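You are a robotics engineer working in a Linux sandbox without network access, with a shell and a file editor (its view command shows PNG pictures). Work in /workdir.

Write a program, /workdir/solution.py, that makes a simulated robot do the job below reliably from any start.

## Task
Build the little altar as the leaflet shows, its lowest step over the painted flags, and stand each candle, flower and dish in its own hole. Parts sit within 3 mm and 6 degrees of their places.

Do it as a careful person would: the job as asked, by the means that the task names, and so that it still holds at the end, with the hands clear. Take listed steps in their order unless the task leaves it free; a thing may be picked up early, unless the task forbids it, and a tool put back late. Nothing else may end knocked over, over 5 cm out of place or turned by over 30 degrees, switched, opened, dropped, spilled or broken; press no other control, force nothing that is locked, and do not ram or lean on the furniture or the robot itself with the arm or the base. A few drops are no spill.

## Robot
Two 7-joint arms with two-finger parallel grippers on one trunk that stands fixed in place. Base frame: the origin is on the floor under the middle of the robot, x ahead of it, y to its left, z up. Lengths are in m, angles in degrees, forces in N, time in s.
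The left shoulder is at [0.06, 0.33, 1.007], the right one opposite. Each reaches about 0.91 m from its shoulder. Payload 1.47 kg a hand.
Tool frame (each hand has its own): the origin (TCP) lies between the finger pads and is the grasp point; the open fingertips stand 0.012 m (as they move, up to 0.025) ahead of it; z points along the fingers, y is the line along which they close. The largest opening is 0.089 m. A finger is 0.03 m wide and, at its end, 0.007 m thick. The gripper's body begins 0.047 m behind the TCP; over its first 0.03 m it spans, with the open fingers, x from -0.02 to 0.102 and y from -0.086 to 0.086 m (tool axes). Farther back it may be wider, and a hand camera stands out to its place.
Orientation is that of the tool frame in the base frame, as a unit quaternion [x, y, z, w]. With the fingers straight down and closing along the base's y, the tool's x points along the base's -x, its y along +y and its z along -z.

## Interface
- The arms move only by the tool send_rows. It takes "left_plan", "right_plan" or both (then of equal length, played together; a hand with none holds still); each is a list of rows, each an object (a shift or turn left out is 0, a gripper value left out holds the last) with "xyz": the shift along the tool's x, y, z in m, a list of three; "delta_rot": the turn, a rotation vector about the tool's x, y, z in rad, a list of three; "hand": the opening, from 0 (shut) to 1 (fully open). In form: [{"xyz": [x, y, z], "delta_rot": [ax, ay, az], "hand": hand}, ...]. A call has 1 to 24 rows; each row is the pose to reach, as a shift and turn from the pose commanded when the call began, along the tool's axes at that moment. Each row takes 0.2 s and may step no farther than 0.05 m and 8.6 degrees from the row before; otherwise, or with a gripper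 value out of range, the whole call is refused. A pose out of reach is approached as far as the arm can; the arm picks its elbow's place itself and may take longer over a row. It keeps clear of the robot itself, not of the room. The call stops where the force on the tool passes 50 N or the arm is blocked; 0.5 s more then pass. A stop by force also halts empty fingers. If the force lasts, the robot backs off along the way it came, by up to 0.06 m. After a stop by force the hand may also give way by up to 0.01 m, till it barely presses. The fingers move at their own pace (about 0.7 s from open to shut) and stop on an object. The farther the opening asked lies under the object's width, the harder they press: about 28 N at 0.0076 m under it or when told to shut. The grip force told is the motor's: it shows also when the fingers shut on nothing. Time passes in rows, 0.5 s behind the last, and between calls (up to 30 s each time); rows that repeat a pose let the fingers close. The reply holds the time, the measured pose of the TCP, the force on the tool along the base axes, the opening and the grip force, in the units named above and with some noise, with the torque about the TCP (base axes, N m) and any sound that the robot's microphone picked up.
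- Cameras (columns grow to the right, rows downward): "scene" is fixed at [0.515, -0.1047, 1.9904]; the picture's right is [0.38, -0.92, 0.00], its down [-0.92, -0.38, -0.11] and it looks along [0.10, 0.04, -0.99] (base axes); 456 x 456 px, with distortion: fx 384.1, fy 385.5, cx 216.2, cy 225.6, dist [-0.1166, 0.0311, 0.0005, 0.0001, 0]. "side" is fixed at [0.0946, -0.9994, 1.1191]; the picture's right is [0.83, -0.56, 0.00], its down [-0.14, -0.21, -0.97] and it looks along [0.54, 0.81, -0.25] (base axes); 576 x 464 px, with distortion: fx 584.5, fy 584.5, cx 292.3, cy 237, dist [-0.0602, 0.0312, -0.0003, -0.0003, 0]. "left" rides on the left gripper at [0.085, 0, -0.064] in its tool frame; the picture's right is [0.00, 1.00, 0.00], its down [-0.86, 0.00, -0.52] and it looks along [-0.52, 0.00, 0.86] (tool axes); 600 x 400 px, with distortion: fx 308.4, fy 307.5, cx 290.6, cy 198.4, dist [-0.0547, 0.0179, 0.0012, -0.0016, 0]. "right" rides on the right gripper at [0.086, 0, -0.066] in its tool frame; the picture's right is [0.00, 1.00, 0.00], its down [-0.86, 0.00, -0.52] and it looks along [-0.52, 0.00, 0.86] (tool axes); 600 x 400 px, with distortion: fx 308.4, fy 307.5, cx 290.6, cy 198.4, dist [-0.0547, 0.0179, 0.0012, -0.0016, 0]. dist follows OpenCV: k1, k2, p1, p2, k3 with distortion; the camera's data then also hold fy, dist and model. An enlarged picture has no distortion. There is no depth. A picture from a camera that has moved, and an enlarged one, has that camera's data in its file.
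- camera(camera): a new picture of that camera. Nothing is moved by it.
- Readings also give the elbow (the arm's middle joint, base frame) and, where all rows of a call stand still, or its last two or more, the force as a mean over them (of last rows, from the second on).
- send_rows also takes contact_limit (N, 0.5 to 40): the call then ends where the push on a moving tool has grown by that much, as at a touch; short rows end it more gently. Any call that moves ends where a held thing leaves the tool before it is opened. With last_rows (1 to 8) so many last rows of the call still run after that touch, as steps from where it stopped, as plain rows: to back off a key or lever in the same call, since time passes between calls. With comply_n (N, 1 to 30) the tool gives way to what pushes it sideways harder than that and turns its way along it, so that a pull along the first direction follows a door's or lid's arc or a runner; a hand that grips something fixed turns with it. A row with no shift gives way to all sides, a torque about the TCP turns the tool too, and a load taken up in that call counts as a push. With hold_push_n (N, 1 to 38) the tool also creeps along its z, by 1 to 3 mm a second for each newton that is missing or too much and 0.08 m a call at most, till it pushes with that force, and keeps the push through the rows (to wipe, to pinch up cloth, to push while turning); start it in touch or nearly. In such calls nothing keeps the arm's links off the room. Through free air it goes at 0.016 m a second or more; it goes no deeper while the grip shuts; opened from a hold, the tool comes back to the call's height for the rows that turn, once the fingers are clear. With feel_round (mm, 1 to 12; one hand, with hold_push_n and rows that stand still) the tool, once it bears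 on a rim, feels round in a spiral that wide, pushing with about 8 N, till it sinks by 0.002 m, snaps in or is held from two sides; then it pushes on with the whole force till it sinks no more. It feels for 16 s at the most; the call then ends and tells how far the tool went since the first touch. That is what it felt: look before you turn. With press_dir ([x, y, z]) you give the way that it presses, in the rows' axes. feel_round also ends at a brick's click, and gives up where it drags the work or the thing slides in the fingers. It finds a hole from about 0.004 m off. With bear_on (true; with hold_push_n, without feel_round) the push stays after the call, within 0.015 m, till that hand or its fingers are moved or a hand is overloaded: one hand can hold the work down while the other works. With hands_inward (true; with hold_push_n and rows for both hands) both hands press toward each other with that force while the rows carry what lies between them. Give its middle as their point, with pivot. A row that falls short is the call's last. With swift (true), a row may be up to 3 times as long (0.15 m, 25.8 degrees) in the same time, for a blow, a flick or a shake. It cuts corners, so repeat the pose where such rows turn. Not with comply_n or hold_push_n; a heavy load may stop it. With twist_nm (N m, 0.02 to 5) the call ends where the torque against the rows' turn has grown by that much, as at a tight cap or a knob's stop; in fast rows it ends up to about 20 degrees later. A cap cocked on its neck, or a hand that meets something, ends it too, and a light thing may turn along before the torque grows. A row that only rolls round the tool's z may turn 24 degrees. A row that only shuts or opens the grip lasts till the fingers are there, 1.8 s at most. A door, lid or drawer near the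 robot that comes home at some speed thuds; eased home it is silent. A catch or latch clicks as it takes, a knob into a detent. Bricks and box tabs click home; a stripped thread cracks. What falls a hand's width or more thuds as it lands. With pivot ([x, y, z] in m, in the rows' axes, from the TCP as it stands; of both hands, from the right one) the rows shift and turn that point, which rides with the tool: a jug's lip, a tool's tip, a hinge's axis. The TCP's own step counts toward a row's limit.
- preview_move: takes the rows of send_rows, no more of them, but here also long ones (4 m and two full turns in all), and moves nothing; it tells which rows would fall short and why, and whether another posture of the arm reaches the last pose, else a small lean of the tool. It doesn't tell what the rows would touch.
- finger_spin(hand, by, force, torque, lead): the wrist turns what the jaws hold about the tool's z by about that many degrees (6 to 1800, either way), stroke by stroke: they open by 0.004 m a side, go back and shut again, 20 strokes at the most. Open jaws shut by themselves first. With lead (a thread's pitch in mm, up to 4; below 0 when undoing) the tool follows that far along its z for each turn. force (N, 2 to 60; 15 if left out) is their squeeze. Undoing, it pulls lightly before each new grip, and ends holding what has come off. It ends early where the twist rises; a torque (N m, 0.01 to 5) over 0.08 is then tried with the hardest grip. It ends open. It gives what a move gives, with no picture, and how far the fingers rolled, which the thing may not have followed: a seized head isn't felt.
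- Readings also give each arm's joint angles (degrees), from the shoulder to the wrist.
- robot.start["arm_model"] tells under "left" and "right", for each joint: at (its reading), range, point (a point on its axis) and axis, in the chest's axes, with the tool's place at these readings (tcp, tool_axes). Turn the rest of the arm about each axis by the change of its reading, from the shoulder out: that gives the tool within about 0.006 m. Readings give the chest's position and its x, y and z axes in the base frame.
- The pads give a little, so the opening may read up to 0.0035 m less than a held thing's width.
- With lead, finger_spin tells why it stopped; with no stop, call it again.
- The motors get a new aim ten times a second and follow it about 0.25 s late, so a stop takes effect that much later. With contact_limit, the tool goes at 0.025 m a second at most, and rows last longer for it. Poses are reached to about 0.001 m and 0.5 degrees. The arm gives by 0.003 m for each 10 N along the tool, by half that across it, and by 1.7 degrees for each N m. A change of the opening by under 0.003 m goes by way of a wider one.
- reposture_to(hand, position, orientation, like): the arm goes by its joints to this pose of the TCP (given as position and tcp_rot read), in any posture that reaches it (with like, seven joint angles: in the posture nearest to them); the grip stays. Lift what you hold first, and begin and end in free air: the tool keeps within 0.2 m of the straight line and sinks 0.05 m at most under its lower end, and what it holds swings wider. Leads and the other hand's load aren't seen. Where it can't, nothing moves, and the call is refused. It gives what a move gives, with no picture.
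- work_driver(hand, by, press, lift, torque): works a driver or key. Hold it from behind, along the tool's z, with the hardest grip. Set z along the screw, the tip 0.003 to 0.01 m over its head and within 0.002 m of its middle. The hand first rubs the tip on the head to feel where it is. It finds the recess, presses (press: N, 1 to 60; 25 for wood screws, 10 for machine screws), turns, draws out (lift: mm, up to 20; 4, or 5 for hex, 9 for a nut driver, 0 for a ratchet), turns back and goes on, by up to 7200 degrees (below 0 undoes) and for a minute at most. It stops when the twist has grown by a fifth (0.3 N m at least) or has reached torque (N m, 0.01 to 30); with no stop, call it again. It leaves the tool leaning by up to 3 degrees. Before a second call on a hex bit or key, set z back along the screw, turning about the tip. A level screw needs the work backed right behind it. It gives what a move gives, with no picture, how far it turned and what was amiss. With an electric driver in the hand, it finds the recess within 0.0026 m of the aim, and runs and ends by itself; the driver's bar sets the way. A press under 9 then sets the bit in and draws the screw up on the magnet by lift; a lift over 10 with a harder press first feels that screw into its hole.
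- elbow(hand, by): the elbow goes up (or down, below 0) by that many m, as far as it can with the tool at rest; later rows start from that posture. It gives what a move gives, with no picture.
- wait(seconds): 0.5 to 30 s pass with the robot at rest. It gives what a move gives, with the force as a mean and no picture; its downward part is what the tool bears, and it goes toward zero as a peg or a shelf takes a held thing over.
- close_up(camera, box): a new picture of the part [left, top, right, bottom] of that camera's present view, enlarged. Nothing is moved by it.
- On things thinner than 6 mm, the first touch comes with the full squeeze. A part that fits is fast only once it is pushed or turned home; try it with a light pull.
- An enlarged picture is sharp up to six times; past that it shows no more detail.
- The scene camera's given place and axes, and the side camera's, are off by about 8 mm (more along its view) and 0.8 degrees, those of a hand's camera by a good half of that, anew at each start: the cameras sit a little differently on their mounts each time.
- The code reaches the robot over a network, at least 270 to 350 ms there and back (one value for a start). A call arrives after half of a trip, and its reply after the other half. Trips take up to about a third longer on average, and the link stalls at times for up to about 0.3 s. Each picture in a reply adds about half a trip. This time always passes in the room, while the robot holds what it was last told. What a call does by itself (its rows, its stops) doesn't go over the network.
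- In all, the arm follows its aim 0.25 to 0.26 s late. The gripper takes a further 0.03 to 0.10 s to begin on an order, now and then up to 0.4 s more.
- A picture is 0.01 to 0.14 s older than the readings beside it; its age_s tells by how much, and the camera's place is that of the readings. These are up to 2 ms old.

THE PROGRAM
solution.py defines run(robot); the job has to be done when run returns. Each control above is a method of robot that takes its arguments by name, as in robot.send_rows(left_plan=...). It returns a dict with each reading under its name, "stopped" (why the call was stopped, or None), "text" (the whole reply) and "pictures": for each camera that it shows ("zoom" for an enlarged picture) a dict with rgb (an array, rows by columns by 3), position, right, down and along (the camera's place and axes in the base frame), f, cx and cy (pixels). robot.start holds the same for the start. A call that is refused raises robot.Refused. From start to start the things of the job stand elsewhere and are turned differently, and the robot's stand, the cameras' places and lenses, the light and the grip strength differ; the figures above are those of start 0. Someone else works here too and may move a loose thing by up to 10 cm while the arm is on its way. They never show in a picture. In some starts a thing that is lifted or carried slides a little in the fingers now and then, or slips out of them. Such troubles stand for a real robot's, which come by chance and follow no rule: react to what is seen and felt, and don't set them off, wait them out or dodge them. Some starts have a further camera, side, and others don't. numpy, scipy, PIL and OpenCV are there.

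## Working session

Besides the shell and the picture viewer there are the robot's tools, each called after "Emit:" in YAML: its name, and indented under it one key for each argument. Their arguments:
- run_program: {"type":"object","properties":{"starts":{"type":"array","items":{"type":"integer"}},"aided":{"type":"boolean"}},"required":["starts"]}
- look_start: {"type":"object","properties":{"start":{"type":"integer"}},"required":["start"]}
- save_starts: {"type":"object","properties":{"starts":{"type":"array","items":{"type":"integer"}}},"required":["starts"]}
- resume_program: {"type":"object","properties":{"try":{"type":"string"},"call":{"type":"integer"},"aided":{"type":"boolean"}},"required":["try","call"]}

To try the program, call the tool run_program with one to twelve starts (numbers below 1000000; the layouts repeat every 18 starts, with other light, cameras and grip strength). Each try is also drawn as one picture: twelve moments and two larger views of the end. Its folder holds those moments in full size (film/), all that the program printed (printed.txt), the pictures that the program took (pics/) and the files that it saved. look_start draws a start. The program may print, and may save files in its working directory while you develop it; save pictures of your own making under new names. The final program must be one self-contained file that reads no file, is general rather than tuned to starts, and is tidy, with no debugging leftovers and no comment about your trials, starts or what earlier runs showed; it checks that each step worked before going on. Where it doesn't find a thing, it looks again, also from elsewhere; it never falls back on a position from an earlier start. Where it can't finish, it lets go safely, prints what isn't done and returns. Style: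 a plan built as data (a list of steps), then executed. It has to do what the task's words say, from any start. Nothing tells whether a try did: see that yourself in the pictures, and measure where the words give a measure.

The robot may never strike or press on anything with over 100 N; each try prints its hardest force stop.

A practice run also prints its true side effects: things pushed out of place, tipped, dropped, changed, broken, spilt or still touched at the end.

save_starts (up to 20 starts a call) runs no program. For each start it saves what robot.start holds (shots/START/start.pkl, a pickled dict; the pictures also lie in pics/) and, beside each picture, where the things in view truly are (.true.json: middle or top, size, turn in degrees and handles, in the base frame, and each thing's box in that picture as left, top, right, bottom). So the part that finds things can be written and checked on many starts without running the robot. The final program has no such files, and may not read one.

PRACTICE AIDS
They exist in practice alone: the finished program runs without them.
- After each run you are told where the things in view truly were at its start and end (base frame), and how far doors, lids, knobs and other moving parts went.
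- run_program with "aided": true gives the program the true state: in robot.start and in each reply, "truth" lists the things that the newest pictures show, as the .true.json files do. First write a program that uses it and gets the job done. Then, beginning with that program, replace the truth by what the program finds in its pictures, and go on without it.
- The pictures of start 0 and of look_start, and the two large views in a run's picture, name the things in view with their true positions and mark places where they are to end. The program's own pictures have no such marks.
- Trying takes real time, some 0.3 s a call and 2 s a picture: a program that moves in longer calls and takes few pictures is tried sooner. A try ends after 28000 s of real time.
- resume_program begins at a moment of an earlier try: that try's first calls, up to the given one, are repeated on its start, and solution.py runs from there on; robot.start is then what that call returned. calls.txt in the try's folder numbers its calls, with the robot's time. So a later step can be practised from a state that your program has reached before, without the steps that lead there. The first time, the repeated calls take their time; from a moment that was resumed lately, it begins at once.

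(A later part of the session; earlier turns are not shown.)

```bash
cd /workdir && ls -la . src dev && wc -l src/*.py && cat src/a_geom.py src/b_shapes.py
```

```text
.:
total 56
drwxr-xr-x  9 agent agent 4096 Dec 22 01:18 .
drwxr-xr-x 22 root  root  4096 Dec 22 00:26 ..
drwxr-xr-x  2 agent agent 4096 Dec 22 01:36 dev
-rw-r--r--  1 agent agent  779 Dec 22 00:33 montage.py
drwxr-xr-x  2 agent agent 4096 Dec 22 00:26 pics
drwxr-xr-x 19 agent agent 4096 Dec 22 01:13 runs
drwxr-xr-x 20 agent agent 4096 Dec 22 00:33 shots
-rw-r--r--  1 agent agent 6606 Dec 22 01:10 solution.py
drwxr-xr-x  2 agent agent 4096 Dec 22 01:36 src
drwxr-xr-x  3 agent agent 4096 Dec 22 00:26 start0
drwxr-xr-x  2 agent agent 4096 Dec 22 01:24 v

dev:
total 960
drwxr-xr-x 2 agent agent   4096 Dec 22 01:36 .
drwxr-xr-x 9 agent agent   4096 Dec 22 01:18 ..
-rw-r--r-- 1 agent agent   2853 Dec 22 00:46 ba.py
-rw-r--r-- 1 agent agent  32344 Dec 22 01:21 cal.pkl
-rw-r--r-- 1 agent agent   4096 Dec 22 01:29 cal0.pkl
-rw-r--r-- 1 agent agent   4096 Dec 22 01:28 cal12.pkl
-rw-r--r-- 1 agent agent   4096 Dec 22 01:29 cal17.pkl
-rw-r--r-- 1 agent agent   3930 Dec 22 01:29 cal2.pkl
-rw-r--r-- 1 agent agent   4096 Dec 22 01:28 cal21.pkl
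-rw-r--r-- 1 agent agent   4096 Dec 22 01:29 cal33.pkl
-rw-r--r-- 1 agent agent   4096 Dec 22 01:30 cal5.pkl
-rw-r--r-- 1 agent agent   4096 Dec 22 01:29 cal52.pkl
-rw-r--r-- 1 agent agent   4096 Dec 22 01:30 cal67.pkl
-rw-r--r-- 1 agent agent   4096 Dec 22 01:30 cal9.pkl
-rw-r--r-- 1 agent agent 790749 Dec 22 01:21 colours.pkl
-rw-r--r-- 1 agent agent    768 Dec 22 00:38 e1.py
-rw-r--r-- 1 agent agent   2326 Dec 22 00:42 e2.py
-rw-r--r-- 1 agent agent    831 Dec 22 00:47 e3.py
-rw-r--r-- 1 agent agent   1970 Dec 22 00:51 e4.py
-rw-r--r-- 1 agent agent   2742 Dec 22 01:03 e5.py
-rw-r--r-- 1 agent agent    538 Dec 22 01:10 e6.py
-rw-r--r-- 1 agent agent   1509 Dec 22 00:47 reach.py
-rw-r--r-- 1 agent agent    277 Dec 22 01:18 t1.py
-rw-r--r-- 1 agent agent   1195 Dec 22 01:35 t10.py
-rw-r--r-- 1 agent agent   2287 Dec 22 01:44 t11.py
-rw-r--r-- 1 agent agent   1150 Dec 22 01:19 t2.py
-rw-r--r-- 1 agent agent   3057 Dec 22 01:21 t3.py
-rw-r--r-- 1 agent agent    505 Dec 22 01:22 t4.py
-rw-r--r-- 1 agent agent   2373 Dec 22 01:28 t5.py
-rw-r--r-- 1 agent agent   1067 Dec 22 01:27 t6.py
-rw-r--r-- 1 agent agent   1029 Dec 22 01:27 t7.py
-rw-r--r-- 1 agent agent   1310 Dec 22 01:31 t8.py
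-rw-r--r-- 1 agent agent   1028 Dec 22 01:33 t9.py
-rw-r--r-- 1 agent agent   1742 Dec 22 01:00 util.py
-rw-r--r-- 1 agent agent    296 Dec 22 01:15 v1.py
-rw-r--r-- 1 agent agent    562 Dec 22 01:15 v2.py
-rw-r--r-- 1 agent agent    457 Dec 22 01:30 v3.py
-rw-r--r-- 1 agent agent   3147 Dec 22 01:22 vis.py
-rw-r--r-- 1 agent agent   6068 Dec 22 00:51 x_core.py

src:
total 68
drwxr-xr-x 2 agent agent  4096 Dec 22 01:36 .
drwxr-xr-x 9 agent agent  4096 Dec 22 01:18 ..
-rw-r--r-- 1 agent agent  1780 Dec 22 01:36 a_geom.py
-rw-r--r-- 1 agent agent  8582 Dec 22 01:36 b_shapes.py
-rw-r--r-- 1 agent agent 11943 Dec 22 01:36 c_fit.py
-rw-r--r-- 1 agent agent 10012 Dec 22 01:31 d_find.py
-rw-r--r-- 1 agent agent  6748 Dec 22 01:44 e_arms.py
-rw-r--r-- 1 agent agent  9523 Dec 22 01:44 f_plan.py
   73 src/a_geom.py
  177 src/b_shapes.py
  248 src/c_fit.py
  188 src/d_find.py
  152 src/e_arms.py
  198 src/f_plan.py
 1036 total
"""Builds the little altar of the leaflet with both arms.

Every part has a small solid model. Parts are found by their colour and outline and then measured by
fitting the model's edges to the pictures; the same fit finds how the cameras really sit. The job
itself is the list PLAN at the end of this file.
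"""
import itertools
from dataclasses import dataclass, field

import cv2
import numpy as np
from scipy.spatial import ConvexHull, cKDTree
from scipy.spatial.transform import Rotation

MM = 0.001
DEG = np.pi / 180
UP = np.array([0.0, 0.0, 1.0])
HANDS = ("left", "right")


# ---------------------------------------------------------------- poses

def pose(rotation=None, position=(0, 0, 0)):
    T = np.eye(4)
    if rotation is not None:
        T[:3, :3] = rotation
    T[:3, 3] = position
    return T


def inverse(T):
    return pose(T[:3, :3].T, -T[:3, :3].T @ T[:3, 3])


def apply(T, points):
    return np.asarray(points) @ T[:3, :3].T + T[:3, 3]


def shifted(T, by):
    return pose(T[:3, :3], T[:3, 3] + by)


def turn(vector):
    return cv2.Rodrigues(np.asarray(vector, float))[0]


def turn_vector(rotation):
    return Rotation.from_matrix(rotation).as_rotvec()


def about(axis, degrees):
    return turn(np.eye(3)["xyz".index(axis)] * degrees * DEG)


def unit(v):
    return v / np.maximum(np.linalg.norm(v, axis=-1, keepdims=True), 1e-12)


def difference(A, B):
    """The shift and the turn, in base axes, that take pose B to pose A."""
    return np.r_[A[:3, 3] - B[:3, 3], turn_vector(A[:3, :3] @ B[:3, :3].T)]


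def moved(T, step):
    return pose(turn(step[3:]) @ T[:3, :3], T[:3, 3] + step[:3])


def heading(T):
    return np.arctan2(T[1, 0] - T[0, 1], T[0, 0] + T[1, 1]) / DEG


def tilt(T):
    return np.arccos(np.clip(T[2, 2], -1, 1)) / DEG


# ---------------------------------------------------------------- solid models (sizes in mm)

def box(x, y, z, bevel=(0, 0)):
    """Corners of a box over three ranges; bevel chamfers its bottom and top."""
    levels = [(z[0], bevel[0]), (z[0] + bevel[0], 0), (z[1] - bevel[1], 0), (z[1], bevel[1])]
    return np.array([(a, b, h) for h, cut in levels
                     for a in (x[0] + cut, x[1] - cut) for b in (y[0] + cut, y[1] - cut)], float)


def circle(radius, y=0.0, count=24):
    angle = np.arange(count) * 2 * np.pi / count
    return np.c_[radius * np.cos(angle), y + radius * np.sin(angle)]


def rectangle(half_x, half_y, y=0.0):
    return np.array([(half_x, y - half_y), (half_x, y + half_y), (-half_x, y + half_y), (-half_x, y - half_y)])


def lathe(*profile):
    """Corners of a round body given as (radius, height) pairs."""
    return np.vstack([np.c_[circle(r), np.full(24, z)] for r, z in profile])


def along(a, b, spacing):
    count = max(1, round(np.linalg.norm(b - a) / spacing))
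    return a + (np.arange(count)[:, None] + 0.5) / count * (b - a)


def triangle(a, b, c):
    count = int(max(np.linalg.norm(b - a), np.linalg.norm(c - a)) / (5 * MM)) + 1
    u, v = (np.mgrid[:count, :count].reshape(2, -1, 1) + 1 / 3) / count
    return (a + u * (b - a) + v * (c - a))[(u + v)[:, 0] < 1]


def thinned(points, spacing):
    return points[np.unique((points / spacing).round(), axis=0, return_index=True)[1]]


class Solid:
    """A union of convex pieces that rays can hit."""

    def __init__(self, pieces):
        self.hulls = [ConvexHull(np.unique(p, axis=0) * MM) for p in pieces]
        self.planes = [np.unique(h.equations.round(7), axis=0) for h in self.hulls]
        self.corners = np.vstack([h.points for h in self.hulls])
        self.middle = (self.corners.min(0) + self.corners.max(0)) / 2
        self.radius = np.linalg.norm(self.corners - self.middle, axis=1).max()

    def distance(self, points):
        """A lower bound of each point's distance from the solid; below 0 inside it."""
        return np.min([(points @ p[:, :3].T + p[:, 3]).max(1) for p in self.planes], axis=0)

    def first_hit(self, origin, directions):
        """How far each ray goes before it enters the solid."""
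        hit = np.full(len(directions), np.inf)
        to_middle = self.middle - origin
        near = np.flatnonzero(to_middle @ to_middle - (directions @ to_middle) ** 2 < self.radius ** 2)
        for planes in self.planes if len(near) else ():
            rate = directions[near] @ planes[:, :3].T
            reach = -(planes[:, :3] @ origin + planes[:, 3]) / np.where(np.abs(rate) < 1e-9, 1e-9, rate)
            enter = np.where(rate <= -1e-9, reach, 0).max(1)
            leave = np.where(rate > -1e-9, reach, np.inf).min(1)
            hit[near] = np.minimum(hit[near], np.where(enter < leave, enter, np.inf))
        return hit


class Shape(Solid):
    """A solid with sample points along its edges, each with its direction and its two faces' normals.

    paints names the colours of the first pieces where they aren't the part's own; lumpy is the number of
    a piece whose real form follows the model only roughly.
    """

    def __init__(self, pieces, holes=(), spacing=3.0, paints=(), lumpy=None):
        super().__init__(pieces)
        samples = []
        for number, hull in enumerate(self.hulls):
            for i, j in {(min(i, j), max(i, j)) for i, row in enumerate(hull.neighbors) for j in row}:
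                a, b = hull.points[np.intersect1d(hull.simplices[i], hull.simplices[j])]
                first, second = hull.equations[[i, j], :3]
                if first @ second < 0.9995:
                    samples.append(self.sample(a, b, first, second, spacing, number))
        edges = np.vstack(samples)
        point, first, second = edges[:, :3], edges[:, 6:9], edges[:, 9:12]
        free = [self.distance(point + 0.4 * MM * a - 0.2 * MM * b) > 0 for a, b in ((first, second), (second, first))]
        samples = [edges[free[0] & free[1]]]
        for loop, face in itertools.product(holes, (1, -1)):
            height = (self.corners[:, 2] * face).max() * face
            loop = np.c_[loop * MM, np.full(len(loop), height)]
            for a, b in zip(loop, np.roll(loop, -1, axis=0)):
                samples.append(self.sample(a, b, face * UP, np.cross(UP, unit(b - a)), spacing, -1))
        edges = np.vstack(samples)
        self.points, self.tangents, self.first, self.second = np.split(edges[:, :12], 4, axis=1)
        self.lengths, piece = edges[:, 12], edges[:, 13].astype(int)
        self.rim, self.lumpy = piece < 0, piece == lumpy
        self.paint = np.array([*paints, *[""] * len(pieces)])[piece]
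        self.sharp = (self.first * self.second).sum(1) < 0.5
        self.cloud = thinned(self.points, 4 * MM)
        faces = np.vstack([triangle(*hull.points[corners]) for hull in self.hulls for corners in hull.simplices])
        self.skin = np.vstack([self.cloud, thinned(faces, 7 * MM)])

    @staticmethod
    def sample(a, b, first, second, spacing, piece):
        points = along(a, b, spacing * MM)
        rest = np.r_[unit(b - a), first, second, np.linalg.norm(b - a) / len(points), piece]
        return np.c_[points, np.tile(rest, (len(points), 1))]


def step_shape(holes):
    slots = [rectangle(11.3, 4.3, y) for y in (-100, 100)]
    return Shape([box((-28, 28), (-135, 135), (0, 8))], slots + holes, 4.0)


def side_shape():
    pieces = [box((-70, 70), (-4, 4), (-18, 0), (1.5, 0))]
    for x, z in ((-60, 30), (0, 60), (60, 90)):
        pieces.append(box((x - 30, 90), (-4, 4), (z - 30, z)))
        pieces.append(box((x - 11, x + 11), (-4, 4), (z, z + 8), (0, 1.5)))
    return Shape(pieces)


def arch_shape():
    angle = np.linspace(0, np.pi, 21)
    centre = np.c_[118 * np.cos(angle), 15 + 56 * np.sin(angle)]
    normal = unit(np.c_[56 * np.cos(angle), 118 * np.sin(angle)])
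    cuts = [[(x, *(c + s * n)) for x in (-4, 4) for s in (-7.7, 7.5)] for c, n in zip(centre, normal)]
    blocks = [box((-9, 9), (y - 9, y + 9), (0, 15)) for y in (-118, 118)]
    return Shape(blocks + [np.array(a + b) for a, b in zip(cuts, cuts[1:])], spacing=4.0)


def dish_shape(*lid):
    pieces = [lathe((8.5, -6), (9.5, -5), (9.5, 0)), lathe((12.5, 0), (19.5, 6), (21.6, 13), (22, 20))]
    return Shape(pieces + ([lathe(*lid)] if lid else []))


PEG = lathe((2.5, -12), (4, -10.5), (4, 0))

# A part's origin is where it rests on its support; x runs from the altar's front to its back.
SHAPES = {
    "base": Shape([box((-105, 105), (-145, 145), (0, 22))], [rectangle(70.3, 4.3, y) for y in (-100, 100)], 4.0),
    "side": side_shape(),
    "purple step": step_shape([circle(9.8, y, 16) for y in (-68, 0, 68)]),
    "orange step": step_shape([circle(4.3, y, 12) for y in (-72, -24, 24, 72)]),
    "pink step": step_shape([circle(4.3, y, 12) for y in (-118, -60, 60, 118)] + [rectangle(4.3, 6.3)]),
    "marigold": Shape([PEG, lathe((8.5, 0), (11, 6), (11, 16), (8, 22)),
                       lathe((9, 22), (14, 27), (15, 33), (13, 39), (6, 44))],
                      spacing=2.0, paints=("red", "red"), lumpy=2),
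    "cross": Shape([box((-4, 4), (-6, 6), (-12, 0), (1.5, 0)), box((-10, 10), (-14, 14), (0, 10)),
                    box((-4, 4), (-6, 6), (10, 98)), box((-4, 4), (-27, 27), (64, 76))], spacing=2.0),
    "post": Shape([PEG, lathe((8, 0), (8, 70)), lathe((4, 70), (4, 80.5), (2.5, 82))], spacing=2.0),
    "arch": arch_shape(),
    "candle": Shape([PEG, lathe((8.5, 0), (9, 3)), lathe((7, 3), (7, 46))],
                    spacing=2.0, paints=("white", "white")),
    "bowl": dish_shape(),
    "pot": dish_shape((19, 20), (19, 24), (13, 27)),
}


def gripper_boxes(opening):
    """The gripper as boxes (lower and upper corner) in its tool frame, in m."""
    y = opening / MM / 2
    tip = np.sqrt(55 ** 2 - (y - 7.5) ** 2) - 29
    link = 54 + 0.75 * y
    finger = [((-15, y, tip - 41), (15, y + 7, tip)),
              ((-9, y, tip - 56), (9, y + 13.5, tip - 8)),
              ((-16, y + 6, tip - 62), (16, y + 25, tip - 38)),
              ((-16, min(y + 16, 45), tip - 92), (16, link, tip - 54))]
    mirrored = [((a[0], -b[1], a[2]), (b[0], -a[1], b[2])) for a, b in finger]
    body = [((-25, -51, -90), (25, 51, -47)), ((-46, -51, -260), (46, 51, -85)), ((0, -14, -100), (102, 14, -55))]
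    return np.array(finger + mirrored + body, float) * MM


def gripper_solid(opening):
    """The gripper, a little enlarged, as a thing that hides others."""
    return Solid([box(*zip(a - 1.5, b + 1.5)) for a, b in gripper_boxes(opening)[:-1] / MM])
```

```bash
cd /workdir && cat src/c_fit.py
```

```text
# ---------------------------------------------------------------- measuring in pictures

@dataclass(eq=False)
class Part:
    colour: str
    kind: str
    pose: np.ndarray = None
    sunk: bool = True          # its peg or tongue is hidden in a hole
    support: float = 0.0       # how well the pictures bore out its last fit, 0 to 1

    @property
    def shape(self):
        return SHAPES[self.kind]

    @property
    def middle(self):
        return apply(self.pose, self.shape.middle)

    @property
    def cloud(self):
        return apply(self.pose, self.shape.cloud)

    @property
    def skin(self):
        return apply(self.pose, self.shape.skin)


@dataclass(eq=False)
class Camera:
    """What is learnt about one camera: how it really sits, and the colour in which it shows the table."""
    doubt: np.ndarray = field(default_factory=lambda: np.r_[[8 * MM] * 3, [0.8 * DEG] * 3])
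    mount: np.ndarray = field(default_factory=pose)
    table_colour: np.ndarray = None


class View:
    """One undistorted picture, with the grippers that may hide things in it."""

    def __init__(self, picture, camera, blockers=()):
        self.rgb = np.asarray(picture["rgb"], np.float32)
        self.size = np.array(self.rgb.shape[1::-1])
        self.f = picture["f"]
        self.centre = np.array([picture["cx"], picture["cy"]])
        axes = np.array([picture["right"], picture["down"], picture["along"]]).T
        self.given = pose(Rotation.from_matrix(axes).as_matrix(), picture["position"])
        self.camera, self.blockers = camera, list(blockers)
        self.maps = {}

    @property
    def pose(self):
        return self.given @ self.camera.mount

    def project(self, points):
        local = apply(inverse(self.pose), points)
        depth = np.maximum(local[..., 2], 1e-3)
        return local[..., :2] / depth[..., None] * self.f + self.centre, depth

    def slacken(self, shift, degrees):
        """Lets this view alone shift a little in a fit, so that only what it shows side by side counts."""
        self.given = self.pose
        self.camera = Camera(np.r_[[shift * MM] * 3, [degrees * DEG] * 3], table_colour=self.camera.table_colour)
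        return self.camera

    def at_height(self, pixels, z):
        T = self.pose
        rays = np.c_[(pixels - self.centre) / self.f, np.ones(len(pixels))] @ T[:3, :3].T
        return T[:3, 3] + rays * ((z - T[2, 3]) / np.minimum(rays[:, 2], -1e-3))[:, None]

    def contains(self, pixels, border=4):
        return ((pixels > border) & (pixels < self.size - 1 - border)).all(-1)

    def hidden(self, points, parts, grippers=True):
        eye = self.pose[:3, 3]
        rays, length = unit(points - eye), np.linalg.norm(points - eye, axis=1)
        hit = np.full(len(points), np.inf)
        for solid, T in self.blockers * grippers + [(p.shape, p.pose) for p in parts]:
            hit = np.minimum(hit, solid.first_hit(apply(inverse(T), eye), rays @ T[:3, :3]))
        return hit < length - 1.5 * MM


def sample(image, pixels):
    """An image's values at an array of pixel places."""
    grid = pixels.reshape(len(pixels), -1, 2).astype(np.float32)
    values = cv2.remap(image, grid, None, cv2.INTER_LINEAR, borderMode=cv2.BORDER_REPLICATE)
    return values.reshape(pixels.shape[:-1] + image.shape[2:])


class Contour:
    """The edge points of a part that a view should show, with their normals pointing off the part."""

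    def __init__(self, view, part, others=(), whole=False):
        shape, T = part.shape, part.pose
        sight = unit(apply(inverse(T), view.pose[:3, 3]) - shape.points)
        first, second = (shape.first * sight).sum(1), (shape.second * sight).sum(1)
        outline = np.where(shape.rim, first > 0.2, first * second < 0)
        crease = shape.sharp & ~shape.rim & (first > 0.15) & (second > 0.15)
        pick = np.flatnonzero((outline | crease) & ((shape.points[:, 2] > -1e-4) | (not part.sunk)))
        across = np.cross(shape.tangents[pick], sight[pick])
        length = shape.lengths[pick] * np.linalg.norm(across, axis=1)
        outward = shape.second[pick] + ~shape.rim[pick, None] * shape.first[pick]
        across = unit(across * np.sign((across * outward).sum(1))[:, None]) @ T[:3, :3].T
        points = apply(T, shape.points[pick])
        pixels, depth = view.project(points)
        seen = (view.contains(pixels) | whole) & (depth > 0.02)
        seen[seen] = ~view.hidden(points[seen] + 0.4 * MM * across[seen], [part, *others], not whole)
        self.view, self.part, pick = view, part, pick[seen]
        self.local, self.outline, self.paint = shape.points[pick], outline[pick], shape.paint[pick]
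        self.length, self.pixels, self.scale = length[seen], pixels[seen], view.f / depth[seen]
        self.slack = np.where(shape.lumpy[pick], 2.5 * MM, 0)
        tangent = unit(view.project(points[seen] + 1e-4 * shape.tangents[pick] @ T[:3, :3].T)[0] - self.pixels)
        self.normals = tangent[:, ::-1] * [1, -1]
        off = view.project(points[seen] + 1e-4 * across[seen])[0] - self.pixels
        self.normals *= np.sign((self.normals * off).sum(1))[:, None]

    def scan(self, reach):
        """Lists the picture's edges across each point: how far off they lie (px) and how much they count."""
        count = int(np.clip((reach + self.slack.max()) * np.median(self.scale), 3, 70)) + 3
        steps = np.arange(-count, count + 1.0)
        line = self.pixels[:, None] + steps[:, None] * self.normals[:, None]
        side = self.normals[:, None, ::-1] * [1, -1]
        colours = np.mean([sample(self.view.rgb, line + k * side) for k in (-1.5, 0, 1.5)], axis=0)
        slope = np.linalg.norm(colours[:, 2:] - colours[:, :-2], axis=2)
        before, peak, after = slope[:, :-2], slope[:, 1:-1], slope[:, 2:]
        fine = 0.5 * (before - after) / np.minimum(before - 2 * peak + after, -1e-3)
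        contrast = peak / (np.linalg.norm(colours[:, 2:-2], axis=2) + 30)
        strength = np.where((peak >= before) & (peak > after), contrast ** 2 / (contrast ** 2 + 0.1 ** 2), 0)
        like = np.zeros(colours.shape[:2])
        for paint in np.unique(self.paint):
            these = self.paint == paint
            like[these] = likeness(colours[these], paint or self.part.colour, self.view.camera)
        inside, outside = like[:, :-4], like[:, 4:]
        strength *= np.where(self.outline[:, None], (0.15 + 0.85 * inside) * (1 - 0.6 * outside), 0.4 * inside + 0.05)
        self.offsets = steps[2:-2] + np.clip(fine, -0.5, 0.5)
        self.strength = strength * self.view.contains(line[:, 2:-2], 1)

    def offset(self):
        """How far each point has moved along its normal since the scan, in px."""
        return ((self.view.project(apply(self.part.pose, self.local))[0] - self.pixels) * self.normals).sum(1)

    def match(self, width):
        """The gap (px) from each point to its likeliest edge within about width (m), and its weight."""
        gaps = self.offsets - self.offset()[:, None]
        score = self.strength * np.exp(-0.5 * (gaps / np.maximum((width + self.slack) * self.scale, 0.8)[:, None]) ** 2)
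        best = np.arange(len(score)), score.argmax(1)
        return gaps[best], score[best]

    def pin(self, part):
        """Keeps just the edges that match now, as what this view says about that part."""
        gap, score = self.match(0.5 * MM)
        self.offsets, self.strength, self.part = (gap + self.offset())[:, None], score[:, None], part

    def pull(self):
        """The points in the base frame, and how their offsets change as they move there."""
        T, points = self.view.pose, apply(self.part.pose, self.local)
        lean = -((self.pixels - self.view.centre) / self.view.f * self.normals).sum(1)
        return points, np.c_[self.normals, lean] @ T[:3, :3].T * self.scale[:, None]


def doubt(shift, degrees, axes=None):
    """The covariance of a pose from its spreads in mm and degrees, along the given axes."""
    spread = np.diag(np.r_[np.broadcast_to(shift, 3) * MM, np.broadcast_to(degrees, 3) * DEG] ** 2)
    axes = np.kron(np.eye(2), np.eye(3) if axes is None else axes)
    return axes @ spread @ axes.T


class Body:
    """Parts that move as one in a fit, and how far they may be from where they are thought to be.

    Riders move along, but their edges aren't used.
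    """

    def __init__(self, parts, covariance, riders=()):
        self.parts, self.covariance = list(parts), covariance
        self.riders = [part for part in riders if part not in self.parts]
        self.prior, self.weight = self.pose.copy(), np.linalg.inv(covariance)

    @property
    def pose(self):
        return self.parts[0].pose

    def move(self, step):
        rotation, origin = turn(step[3:]), self.pose[:3, 3]
        change = pose(rotation, origin + step[:3] - rotation @ origin)
        for part in self.parts + self.riders:
            part.pose = change @ part.pose


def contours(views, parts, scene, reach):
    found = [Contour(view, part, [p for p in scene if p is not part]) for view in views for part in parts
             if view.contains(view.project(part.cloud)[0]).any()]
    found = [c for c in found if len(c.pixels) > 3]
    for contour in found:
        contour.scan(reach)
    return found


def solve(found, bodies, cameras, widths):
    """Moves the bodies, and the cameras' mounts, till the contours lie on the edges that they scanned."""
    size = 6 * (len(bodies) + len(cameras))
    slot = {part: i for i, body in enumerate(bodies) for part in body.parts}
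    slot.update({camera: len(bodies) + i for i, camera in enumerate(cameras)})
    spans = np.arange(size).reshape(-1, 6)
    for width in widths:
        normal, right = np.zeros((size, size)), np.zeros(size)
        for body, span in zip(bodies, spans):
            normal[np.ix_(span, span)], right[span] = body.weight, body.weight @ difference(body.prior, body.pose)
        for camera in cameras:
            span = spans[slot[camera]]
            normal[span, span], right[span] = camera.doubt ** -2, difference(pose(), camera.mount) / camera.doubt ** 2
        for c in found:
            gap, score = c.match(width)
            points, pull = c.pull()
            rows = np.c_[pull, np.cross(points - bodies[slot[c.part]].pose[:3, 3], pull)]
            span = spans[slot[c.part]]
            if c.view.camera in cameras:
                eye, axes = c.view.pose[:3, 3], c.view.given[:3, :3]
                rows = np.c_[rows, -pull @ axes, -np.cross(points - eye, pull) @ axes]
                span = np.r_[span, spans[slot[c.view.camera]]]
            noise = (0.5 * min(width, 2 * MM) + c.slack) * c.scale
            weight = score * c.length / (6 * MM) / (0.3 ** 2 + noise ** 2)
            normal[np.ix_(span, span)] += (rows.T * weight) @ rows
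            right[span] += (rows.T * weight) @ gap
        covariance = np.linalg.inv(normal)
        step = covariance @ right
        for body, span in zip(bodies, spans):
            body.move(step[span])
            body.covariance = covariance[np.ix_(span, span)]
        for camera in cameras:
            camera.mount = moved(camera.mount, step[spans[slot[camera]]])


def fit(views, bodies, scene, reach, cameras=()):
    """Lays the bodies' edges on those in the views, from at most about reach away."""
    parts = [part for body in bodies for part in body.parts]
    for widths in (np.geomspace(reach / 2, 0.6 * MM, 7), np.geomspace(1.0 * MM, 0.3 * MM, 5)):
        found = contours(views, parts, scene, 2.5 * widths[0])
        solve(found, bodies, cameras, widths)
    for part in parts:
        part.support = support([c for c in found if c.part is part])
    return found


def support(found, width=0.5 * MM):
    """The share of the outline in view that lies on fitting edges."""
    shown = sum((c.length * c.outline * np.minimum(c.match(width)[1] / 0.4, 1)).sum() for c in found)
    return shown / (sum((c.length * c.outline).sum() for c in found) + 10 * MM)
```

```bash
cd /workdir && cat src/d_find.py src/e_arms.py
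```

```text
# ---------------------------------------------------------------- finding parts

# A colour is a line, from shade to glare, through (log red/green, log blue/green, log brightness), all
# taken relative to the table's colour; before the line stand its tolerances in hue and in brightness.
COLOURS = {
    "purple": (0.10, 0.6, [(0.2, 0.75, -0.6), (0.2, 1.02, 0.1), (-0.08, 0.5, 0.55)]),
    "pink": (0.10, 0.6, [(0.9, 0.55, -0.4), (0.8, 0.8, 0.35), (0.08, 0.38, 0.9)]),
    "orange": (0.08, 0.35, [(0.55, -1.2, -0.4), (0.43, -0.7, 0.1), (0.33, -0.25, 0.4), (0.03, 0.13, 0.9)]),
    "green": (0.12, 0.6, [(-1.0, -0.42, -0.4), (-0.55, -0.25, -0.4), (-0.7, -0.15, 0), (-0.38, 0.17, 0.6)]),
    "blue": (0.12, 0.6, [(-0.35, 0.55, -0.7), (-0.57, 0.82, 0), (-0.35, 0.6, 0.5)]),
    "yellow": (0.09, 0.5, [(0.42, -1.15, -0.4), (0.26, -0.8, 0.25)]),
    "red": (0.09, 0.4, [(0.7, -0.3, -0.6), (0.5, -0.1, 0), (0.25, 0.05, 0.4)]),
    "white": (0.05, 0.25, [(-0.21, 0.22, 1.0), (-0.16, 0.18, 0.55), (-0.08, 0.08, 0.2)]),
    "cream": (0.06, 0.25, [(-0.21, 0.16, 1.0), (-0.1, -0.15, 0.65), (0.05, -0.5, 0)]),
    "wood": (0.05, 0.2, [(-0.16, 0.09, 0.85), (-0.14, 0.03, 0.55), (-0.08, -0.04, 0.25)]),
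    "brown": (0.045, 0.25, [(-0.04, 0.16, 0), (0.04, 0.09, -0.25)]),
    "table": (0.04, 0.2, [(0, 0, 0.2), (0.02, -0.03, -0.4)]),
}


def likeness(colours, name, camera):
    """How well each pixel's colour fits the named one, 0 to 1."""
    hue, light, line = COLOURS[name]
    logs = np.log(colours / camera.table_colour + 0.03)
    scale = np.array([hue, hue, light], np.float32)
    x = np.stack([logs[..., 0] - logs[..., 1], logs[..., 2] - logs[..., 1], logs.mean(-1)], -1) / scale
    line = np.array(line, np.float32) / scale
    square = np.inf
    for a, b in zip(line, line[1:]):
        share = np.clip((x - a) @ (b - a) / ((b - a) @ (b - a)), 0, 1)
        square = np.minimum(square, ((x - a - share[..., None] * (b - a)) ** 2).sum(-1))
    return np.exp(-0.5 * square).astype(np.float32)


def colour_map(view, name):
    if name not in view.maps:
        view.maps[name] = likeness(cv2.GaussianBlur(view.rgb, (0, 0), 0.7), name, view.camera)
    return view.maps[name]


def direction_map(view, blur):
    """The picture's edges as (cos, sin) of twice their normal's angle, widened by blur px."""
    if blur not in view.maps:
        logs = np.log(cv2.GaussianBlur(view.rgb, (0, 0), 0.7) + 20)
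        gx, gy = (cv2.Sobel(logs, cv2.CV_32F, *order) / 8 for order in ((1, 0), (0, 1)))
        tensor = np.dstack([(gx * gx - gy * gy).sum(2), (2 * gx * gy).sum(2), (gx * gx + gy * gy).sum(2)])
        tensor = cv2.GaussianBlur(tensor, (0, 0), blur)
        view.maps[blur] = tensor[..., :2] / (tensor[..., 2:] + 0.004 / blur)
    return view.maps[blur]


def unclaimed(view, parts):
    """The pixels in which neither a gripper nor one of these parts is expected."""
    mask = np.ones(view.rgb.shape[:2], np.uint8)
    for solid, T in view.blockers + [(p.shape, p.pose) for p in parts]:
        for hull in solid.hulls:
            pixels, depth = view.project(apply(T, hull.points))
            if depth.min() > 0.01:
                cv2.fillConvexPoly(mask, cv2.convexHull(pixels.clip(-9999, 9999).round().astype(np.int32)), 0)
    return mask > 0


def outline_scores(view, part, rest, pixels, blur):
    """How well a part's outline fits the view when its anchor is at each of some neighbouring pixels."""
    anchor = apply(rest, ANCHORS[part.kind])
    places = view.at_height(pixels, anchor[2]) - anchor
    middle = np.linalg.norm(pixels - pixels.mean(0), axis=1).argmin()
    contour = Contour(view, Part(part.colour, part.kind, shifted(rest, places[middle]), part.sunk), whole=True)
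    pick = np.flatnonzero(contour.outline)
    if len(pick) < 8:
        return places, np.zeros(len(places))
    length = contour.length[pick].cumsum()
    pick = pick[np.searchsorted(length, (np.arange(48) + 0.5) / 48 * length[-1])]
    normal, apart = contour.normals[pick], np.maximum(2.5 * MM * contour.scale[pick, None], 2)
    at = (pixels - pixels[middle])[:, None] + contour.pixels[pick]
    twice = np.c_[normal[:, 0] ** 2 - normal[:, 1] ** 2, 2 * normal[:, 0] * normal[:, 1]]
    edge = np.maximum((sample(direction_map(view, blur), at) * twice).sum(2), 0)
    inside, outside = (sample(colour_map(view, part.colour), at + k * apart * normal) for k in (-1, 1))
    inside = np.where(contour.paint[pick] == "", inside, 0.5)
    return places, (edge * (0.25 + 0.75 * inside) * (1 - 0.5 * outside) * view.contains(at)).mean(1)


def guesses(view, part, rests, known, near, radius, count):
    """The likeliest poses of a part in one view. rests: its possible poses, but for their x and y."""
    height = apply(rests[0], ANCHORS[part.kind])[2]
    scale = view.f / view.project(view.at_height(view.size[None] / 2, height))[1][0]
    grain = np.clip(part.shape.radius / 40, 1.5 * MM, 4 * MM) * scale
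    stride, blur = max(1, round(grain)), max(1, round(0.8 * grain))
    coloured = (colour_map(view, part.colour) > 0.45) & unclaimed(view, known)
    seeds = np.argwhere(coloured[::stride, ::stride])[:, ::-1] * float(stride)
    seeds = seeds[np.linalg.norm(view.at_height(seeds, height)[:, :2] - near[:2], axis=1) < radius]
    tiles, found = (seeds // (0.08 * scale)) @ [1, 1000], []
    for tile, rest in itertools.product(np.unique(tiles), rests):
        places, score = outline_scores(view, part, rest, seeds[tiles == tile], blur)
        for _ in range(3):
            best = score.argmax()
            found.append((score[best], shifted(rest, places[best])))
            score = np.where(np.linalg.norm(places - places[best], axis=1) < 0.02, 0, score)
    chosen = []
    for score, T in sorted(found, key=lambda guess: -guess[0]):
        if score > 0.12 and len(chosen) < count and not any(alike(part, T, other, 8 * MM) for other in chosen):
            chosen.append(T)
    return chosen


def alike(part, A, B, within):
    """Whether a part fills the same room at both poses."""
    points = apply(inverse(B) @ A, part.shape.cloud[::7])
    return part.shape.distance(points).max() < within


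# A point of each part whose pixel has the part's colour from any side.
ANCHORS = {kind: np.array(point) * MM for kind, point in {
    "base": (0, 0, 22), "side": (30, 0, 35), "purple step": (0, 34, 8), "orange step": (0, 0, 8),
    "pink step": (0, 30, 8), "marigold": (0, 0, 33), "cross": (0, 0, 70), "post": (0, 0, 60),
    "arch": (0, 0, 71), "candle": (0, 0, 38), "bowl": (0, 0, 20), "pot": (0, 0, 22)}.items()}


def commonest(colours):
    """The colour that most of these pixels share."""
    logs = np.log(colours + 2)
    x = np.c_[logs[:, 0] - logs[:, 1], logs[:, 2] - logs[:, 1], logs.mean(1) / 8] / 0.035
    tried = x[::max(1, len(x) // 150)]
    best = tried[np.argmax([(np.abs(x - t).max(1) < 1).sum() for t in tried])]
    return np.median(colours[np.abs(x - best).max(1) < 1.3], axis=0)


def resting(kind, level, lean=np.eye(3), sunk=False):
    """A part's poses, all the way round, when it leans like that and rests on a surface at that height."""
    shape = SHAPES[kind]
    height = level - (0 if sunk else (shape.corners @ lean[2]).min())
    upright = lean[2, 2] > 0.99 or lean[2, 2] < -0.99
    if upright and kind in ROUND:
        return [pose(lean, (0, 0, height))]
    span = 180 if upright and kind != "side" else 360
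    count = int(span * DEG * shape.radius / (9 * MM))
    return [pose(about("z", yaw) @ lean, (0, 0, height)) for yaw in np.linspace(-span / 2, span / 2, count, False)]


ROUND = ("marigold", "post", "candle", "bowl", "pot")


def search(part, views, rests, known, spread, near, radius, scouts=3, count=4):
    """Copies of a part, fitted wherever the views seem to show one; the best comes first."""
    tried, found = [], []
    for view in views[:scouts]:
        for T in guesses(view, part, rests, known, near, radius, count):
            if not any(alike(part, T, other, 3 * MM) for other in tried):
                trial = Part(part.colour, part.kind, T, part.sunk)
                fit(views, [Body([trial], spread)], known, max(6 * MM, 0.07 * part.shape.radius))
                tried += [T, trial.pose]
                if not any(overlap(trial, other) for other in known):
                    found.append(trial)
    best = []
    for trial in sorted(found, key=lambda p: -p.support):
        if not any(overlap(trial, other) for other in best):
            best.append(trial)
    return best


def overlap(a, b):
    """Whether two parts reach deep into each other."""
    if np.linalg.norm(a.middle - b.middle) > a.shape.radius + b.shape.radius:
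        return False
    depth = b.shape.distance(apply(inverse(b.pose) @ a.pose, a.shape.cloud[a.shape.cloud[:, 2] >= 0]))
    return (depth < -2.5 * MM).mean() > 0.03 or (a.kind == b.kind and (depth < 3 * MM).mean() > 0.3)


def calibrate(views, landmarks, spread):
    """Finds how the views' cameras sit: matches each landmark in each view alone, then all together."""
    pinned = []
    for view, part in itertools.product(views, landmarks):
        if view.contains(view.project(part.cloud)[0]).mean() < 0.3:
            continue
        anchor = view.project(apply(part.pose, ANCHORS[part.kind]))
        grid = np.stack(np.meshgrid(*[np.arange(-45, 46, 3.0)] * 2), -1).reshape(-1, 2) * MM * view.f / anchor[1]
        rest = shifted(part.pose, -part.pose[:3, 3] * [1, 1, 0])
        places, score = outline_scores(view, part, rest, anchor[0] + grid, max(1, round(3 * MM * view.f / anchor[1])))
        trial = Part(part.colour, part.kind, shifted(rest, places[score.argmax()]))
        found = fit([view], [Body([trial], spread(part) + doubt(5, 0.5))], [p for p in landmarks if p is not part], 12 * MM)
        if trial.support > 0.55:
            found[0].pin(part)
            pinned += found
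    cameras = list({view.camera for view in views})
    solve(pinned, [Body([part], spread(part)) for part in landmarks], cameras, np.geomspace(60 * MM, 0.5 * MM, 12))
    return pinned


# ---------------------------------------------------------------- the arms

SIGN = {"left": 1, "right": -1}
OTHER = {"left": "right", "right": "left"}
FULL_OPENING = 0.089
UPPER_ARM, FOREARM, WRIST_OFFSET, WRIST_TO_TOOL = 0.2977, 0.3512, 0.076, 0.2468
DOWN = np.diag([1.0, -1.0, -1.0])      # fingers down, the hand's camera on the far side


class Trouble(Exception):
    """Something didn't go as expected; the step may be tried again."""


def shoulder(hand):
    return np.array([0.06, 0.33 * SIGN[hand], 1.007])


def tool_axes(yaw, lean):
    """The tool's axes with its camera toward yaw and its fingers leaning that way by lean."""
    return about("z", yaw) @ about("y", -lean) @ DOWN


def wrap(degrees):
    return (degrees + 180) % 360 - 180


class Posture:
    """The arm's elbow-up posture for a tool pose: joint angles, elbow, wrist and the reach to spare."""

    def __init__(self, hand, T):
        z, root = T[:3, 2], shoulder(hand)
        flange = T[:3, 3] - WRIST_TO_TOOL * z
        forearm = flange - root
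        for _ in range(4):
            out = unit(forearm - (forearm @ z) * z)
            self.wrist = flange - WRIST_OFFSET * out
            line = self.wrist - root
            ahead, span = unit(line * [1, 1, 0]), np.linalg.norm(line)
            cosine = (UPPER_ARM ** 2 + span ** 2 - FOREARM ** 2) / (2 * UPPER_ARM * span)
            rise = np.arcsin(line[2] / span) + np.arccos(np.clip(cosine, -1, 1))
            self.elbow = root + UPPER_ARM * (np.cos(rise) * ahead + np.sin(rise) * UP)
            slope = np.arcsin(unit(self.wrist - self.elbow)[2]) - 12.75 * DEG
            forearm = np.cos(slope) * ahead + np.sin(slope) * UP
        self.spare = UPPER_ARM + FOREARM - span
        left, hinge, mirror = np.cross(UP, ahead), unit(np.cross(forearm, z)), -SIGN[hand]
        self.joints = np.array([
            mirror * np.arctan2(ahead[1], ahead[0]), 79.84 * DEG - rise, 0, 10.16 * DEG + rise - slope,
            mirror * np.arctan2(np.cross(left, hinge) @ forearm, left @ hinge), np.arccos(forearm @ z),
            mirror * np.arctan2(np.cross(out, T[:3, 0]) @ z, out @ T[:3, 0])]) / DEG

    @property
    def strain(self):
        """How awkward the posture is; infinite where the arm shouldn't go."""
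        twist, bend, roll = np.abs(self.joints[4:])
        if self.spare < 6 * MM or twist > 80 or not 12 < bend < 150 or roll > 160:
            return np.inf
        return max(0, 3 - self.spare / (10 * MM)) + (max(0, 35 - bend) / 12) ** 2 + (twist / 50) ** 2 + (roll / 140) ** 2


def arm_balls(hand, T):
    """Balls (middle, radius) that cover the hand, the wrist and the forearm."""
    posture = Posture(hand, T)
    local = np.array([(0, 32, 0, 32), (0, -32, 0, 32), (0, 42, -60, 48), (0, -42, -60, 48), (80, 0, -72, 30),
                      (0, 0, -125, 58), (0, 0, -190, 60), (0, 0, -255, 62)]) * MM
    links = [np.r_[posture.wrist + share * (posture.elbow - posture.wrist), 0.065] for share in (0, 0.25, 0.5)]
    return np.vstack([np.c_[apply(T, local[:, :3]), local[:, 3]], links])


def arms_apart(a, b):
    return (np.linalg.norm(a[:, None, :3] - b[:, :3], axis=2) - a[:, 3:] - b[:, 3]).min()


def between(hand, A, B, shift, degrees):
    """Poses from A to B in steps of at most that size; the wrist rolls the way that its joint allows."""
    ends = []
    for T in (A, B):
        axis = np.cross(-UP, T[:3, 2])
        lean = unit(axis) * np.arctan2(np.linalg.norm(axis), -T[2, 2])
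        line = Posture(hand, T).wrist - shoulder(hand)
        bearing = np.arctan2(line[1], line[0]) / DEG
        yaw = bearing + wrap(heading(turn(-lean) @ T[:3, :3] @ DOWN) - bearing)
        ends.append(np.r_[T[:3, 3], lean, yaw])
    change = ends[1] - ends[0]
    angle = np.hypot(np.linalg.norm(change[3:6]) / DEG, change[6])
    count = max(1, int(np.ceil(max(np.linalg.norm(change[:3]) / shift, angle / degrees))))
    states = ends[0] + np.arange(1, count + 1)[:, None] / count * change
    return [pose(turn(s[3:6]) @ about("z", s[6]) @ DOWN, s[:3]) for s in states]


class Arms:
    """The robot's controls, in base-frame poses. Moves are sent as steps from the measured pose."""

    def __init__(self, robot):
        self.robot, self.state = robot, dict(robot.start)

    def call(self, control, **arguments):
        reply = getattr(self.robot, control)(**arguments)
        self.state.update(reply)
        return reply

    def tool(self, hand):
        return pose(Rotation.from_quat(self.state[hand + "_tcp_rot"]).as_matrix(), self.state[hand + "_position"])

    def opening(self, hand):
        return self.state[hand + "_grip_width"]

    def play(self, hand, poses, opening=None, **options):
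        """Sends the poses as rows and tells why the robot stopped, if it did."""
        origin = self.tool(hand)
        for first in range(0, len(poses), 24):
            rows = []
            for T in poses[first:first + 24]:
                step = inverse(origin) @ T
                rows.append({"xyz": step[:3, 3].tolist(), "delta_rot": turn_vector(step[:3, :3]).tolist()})
                if opening is not None:
                    rows[-1]["hand"] = float(np.clip(opening / FULL_OPENING, 0, 1))
            reply = self.call("send_rows", **{hand + "_plan": rows}, **options)
            if reply["stopped"] or "out of reach" in reply["text"]:
                return reply["stopped"] or "out of reach"
            origin = T
        return None

    def move(self, hand, way, shift=0.04, degrees=7.5, opening=None, **options):
        """Moves through the poses of way in rows of at most that size, and comes to rest."""
        rows, last = [], self.tool(hand)
        for T in way:
            rows += between(hand, last, T, shift, degrees)
            last = T
        return self.play(hand, rows + [last] * 2, opening, **options)

    def settle(self, hand, T):
        """Takes up what a move left over."""
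        for _ in range(3):
            error = difference(T, self.tool(hand))
            if np.linalg.norm(error[:3]) < 0.35 * MM and np.linalg.norm(error[3:]) < 0.15 * DEG:
                break
            self.move(hand, [T], 8 * MM, 3.0)

    def grip(self, hand, opening):
        self.play(hand, [self.tool(hand)] * 2, opening)
        return self.opening(hand)

    def reposture(self, hand, T):
        self.call("reposture_to", hand=hand, position=T[:3, 3].tolist(), like=Posture(hand, T).joints.tolist(),
                  orientation=Rotation.from_matrix(T[:3, :3]).as_quat().tolist())

    def twisted(self, hand):
        """Whether the arm has drifted far from its elbow-up posture."""
        drift = np.abs(self.state[hand + "_joint angles"] - Posture(hand, self.tool(hand)).joints)
        return drift[2] > 50 or drift[4] > 70
```

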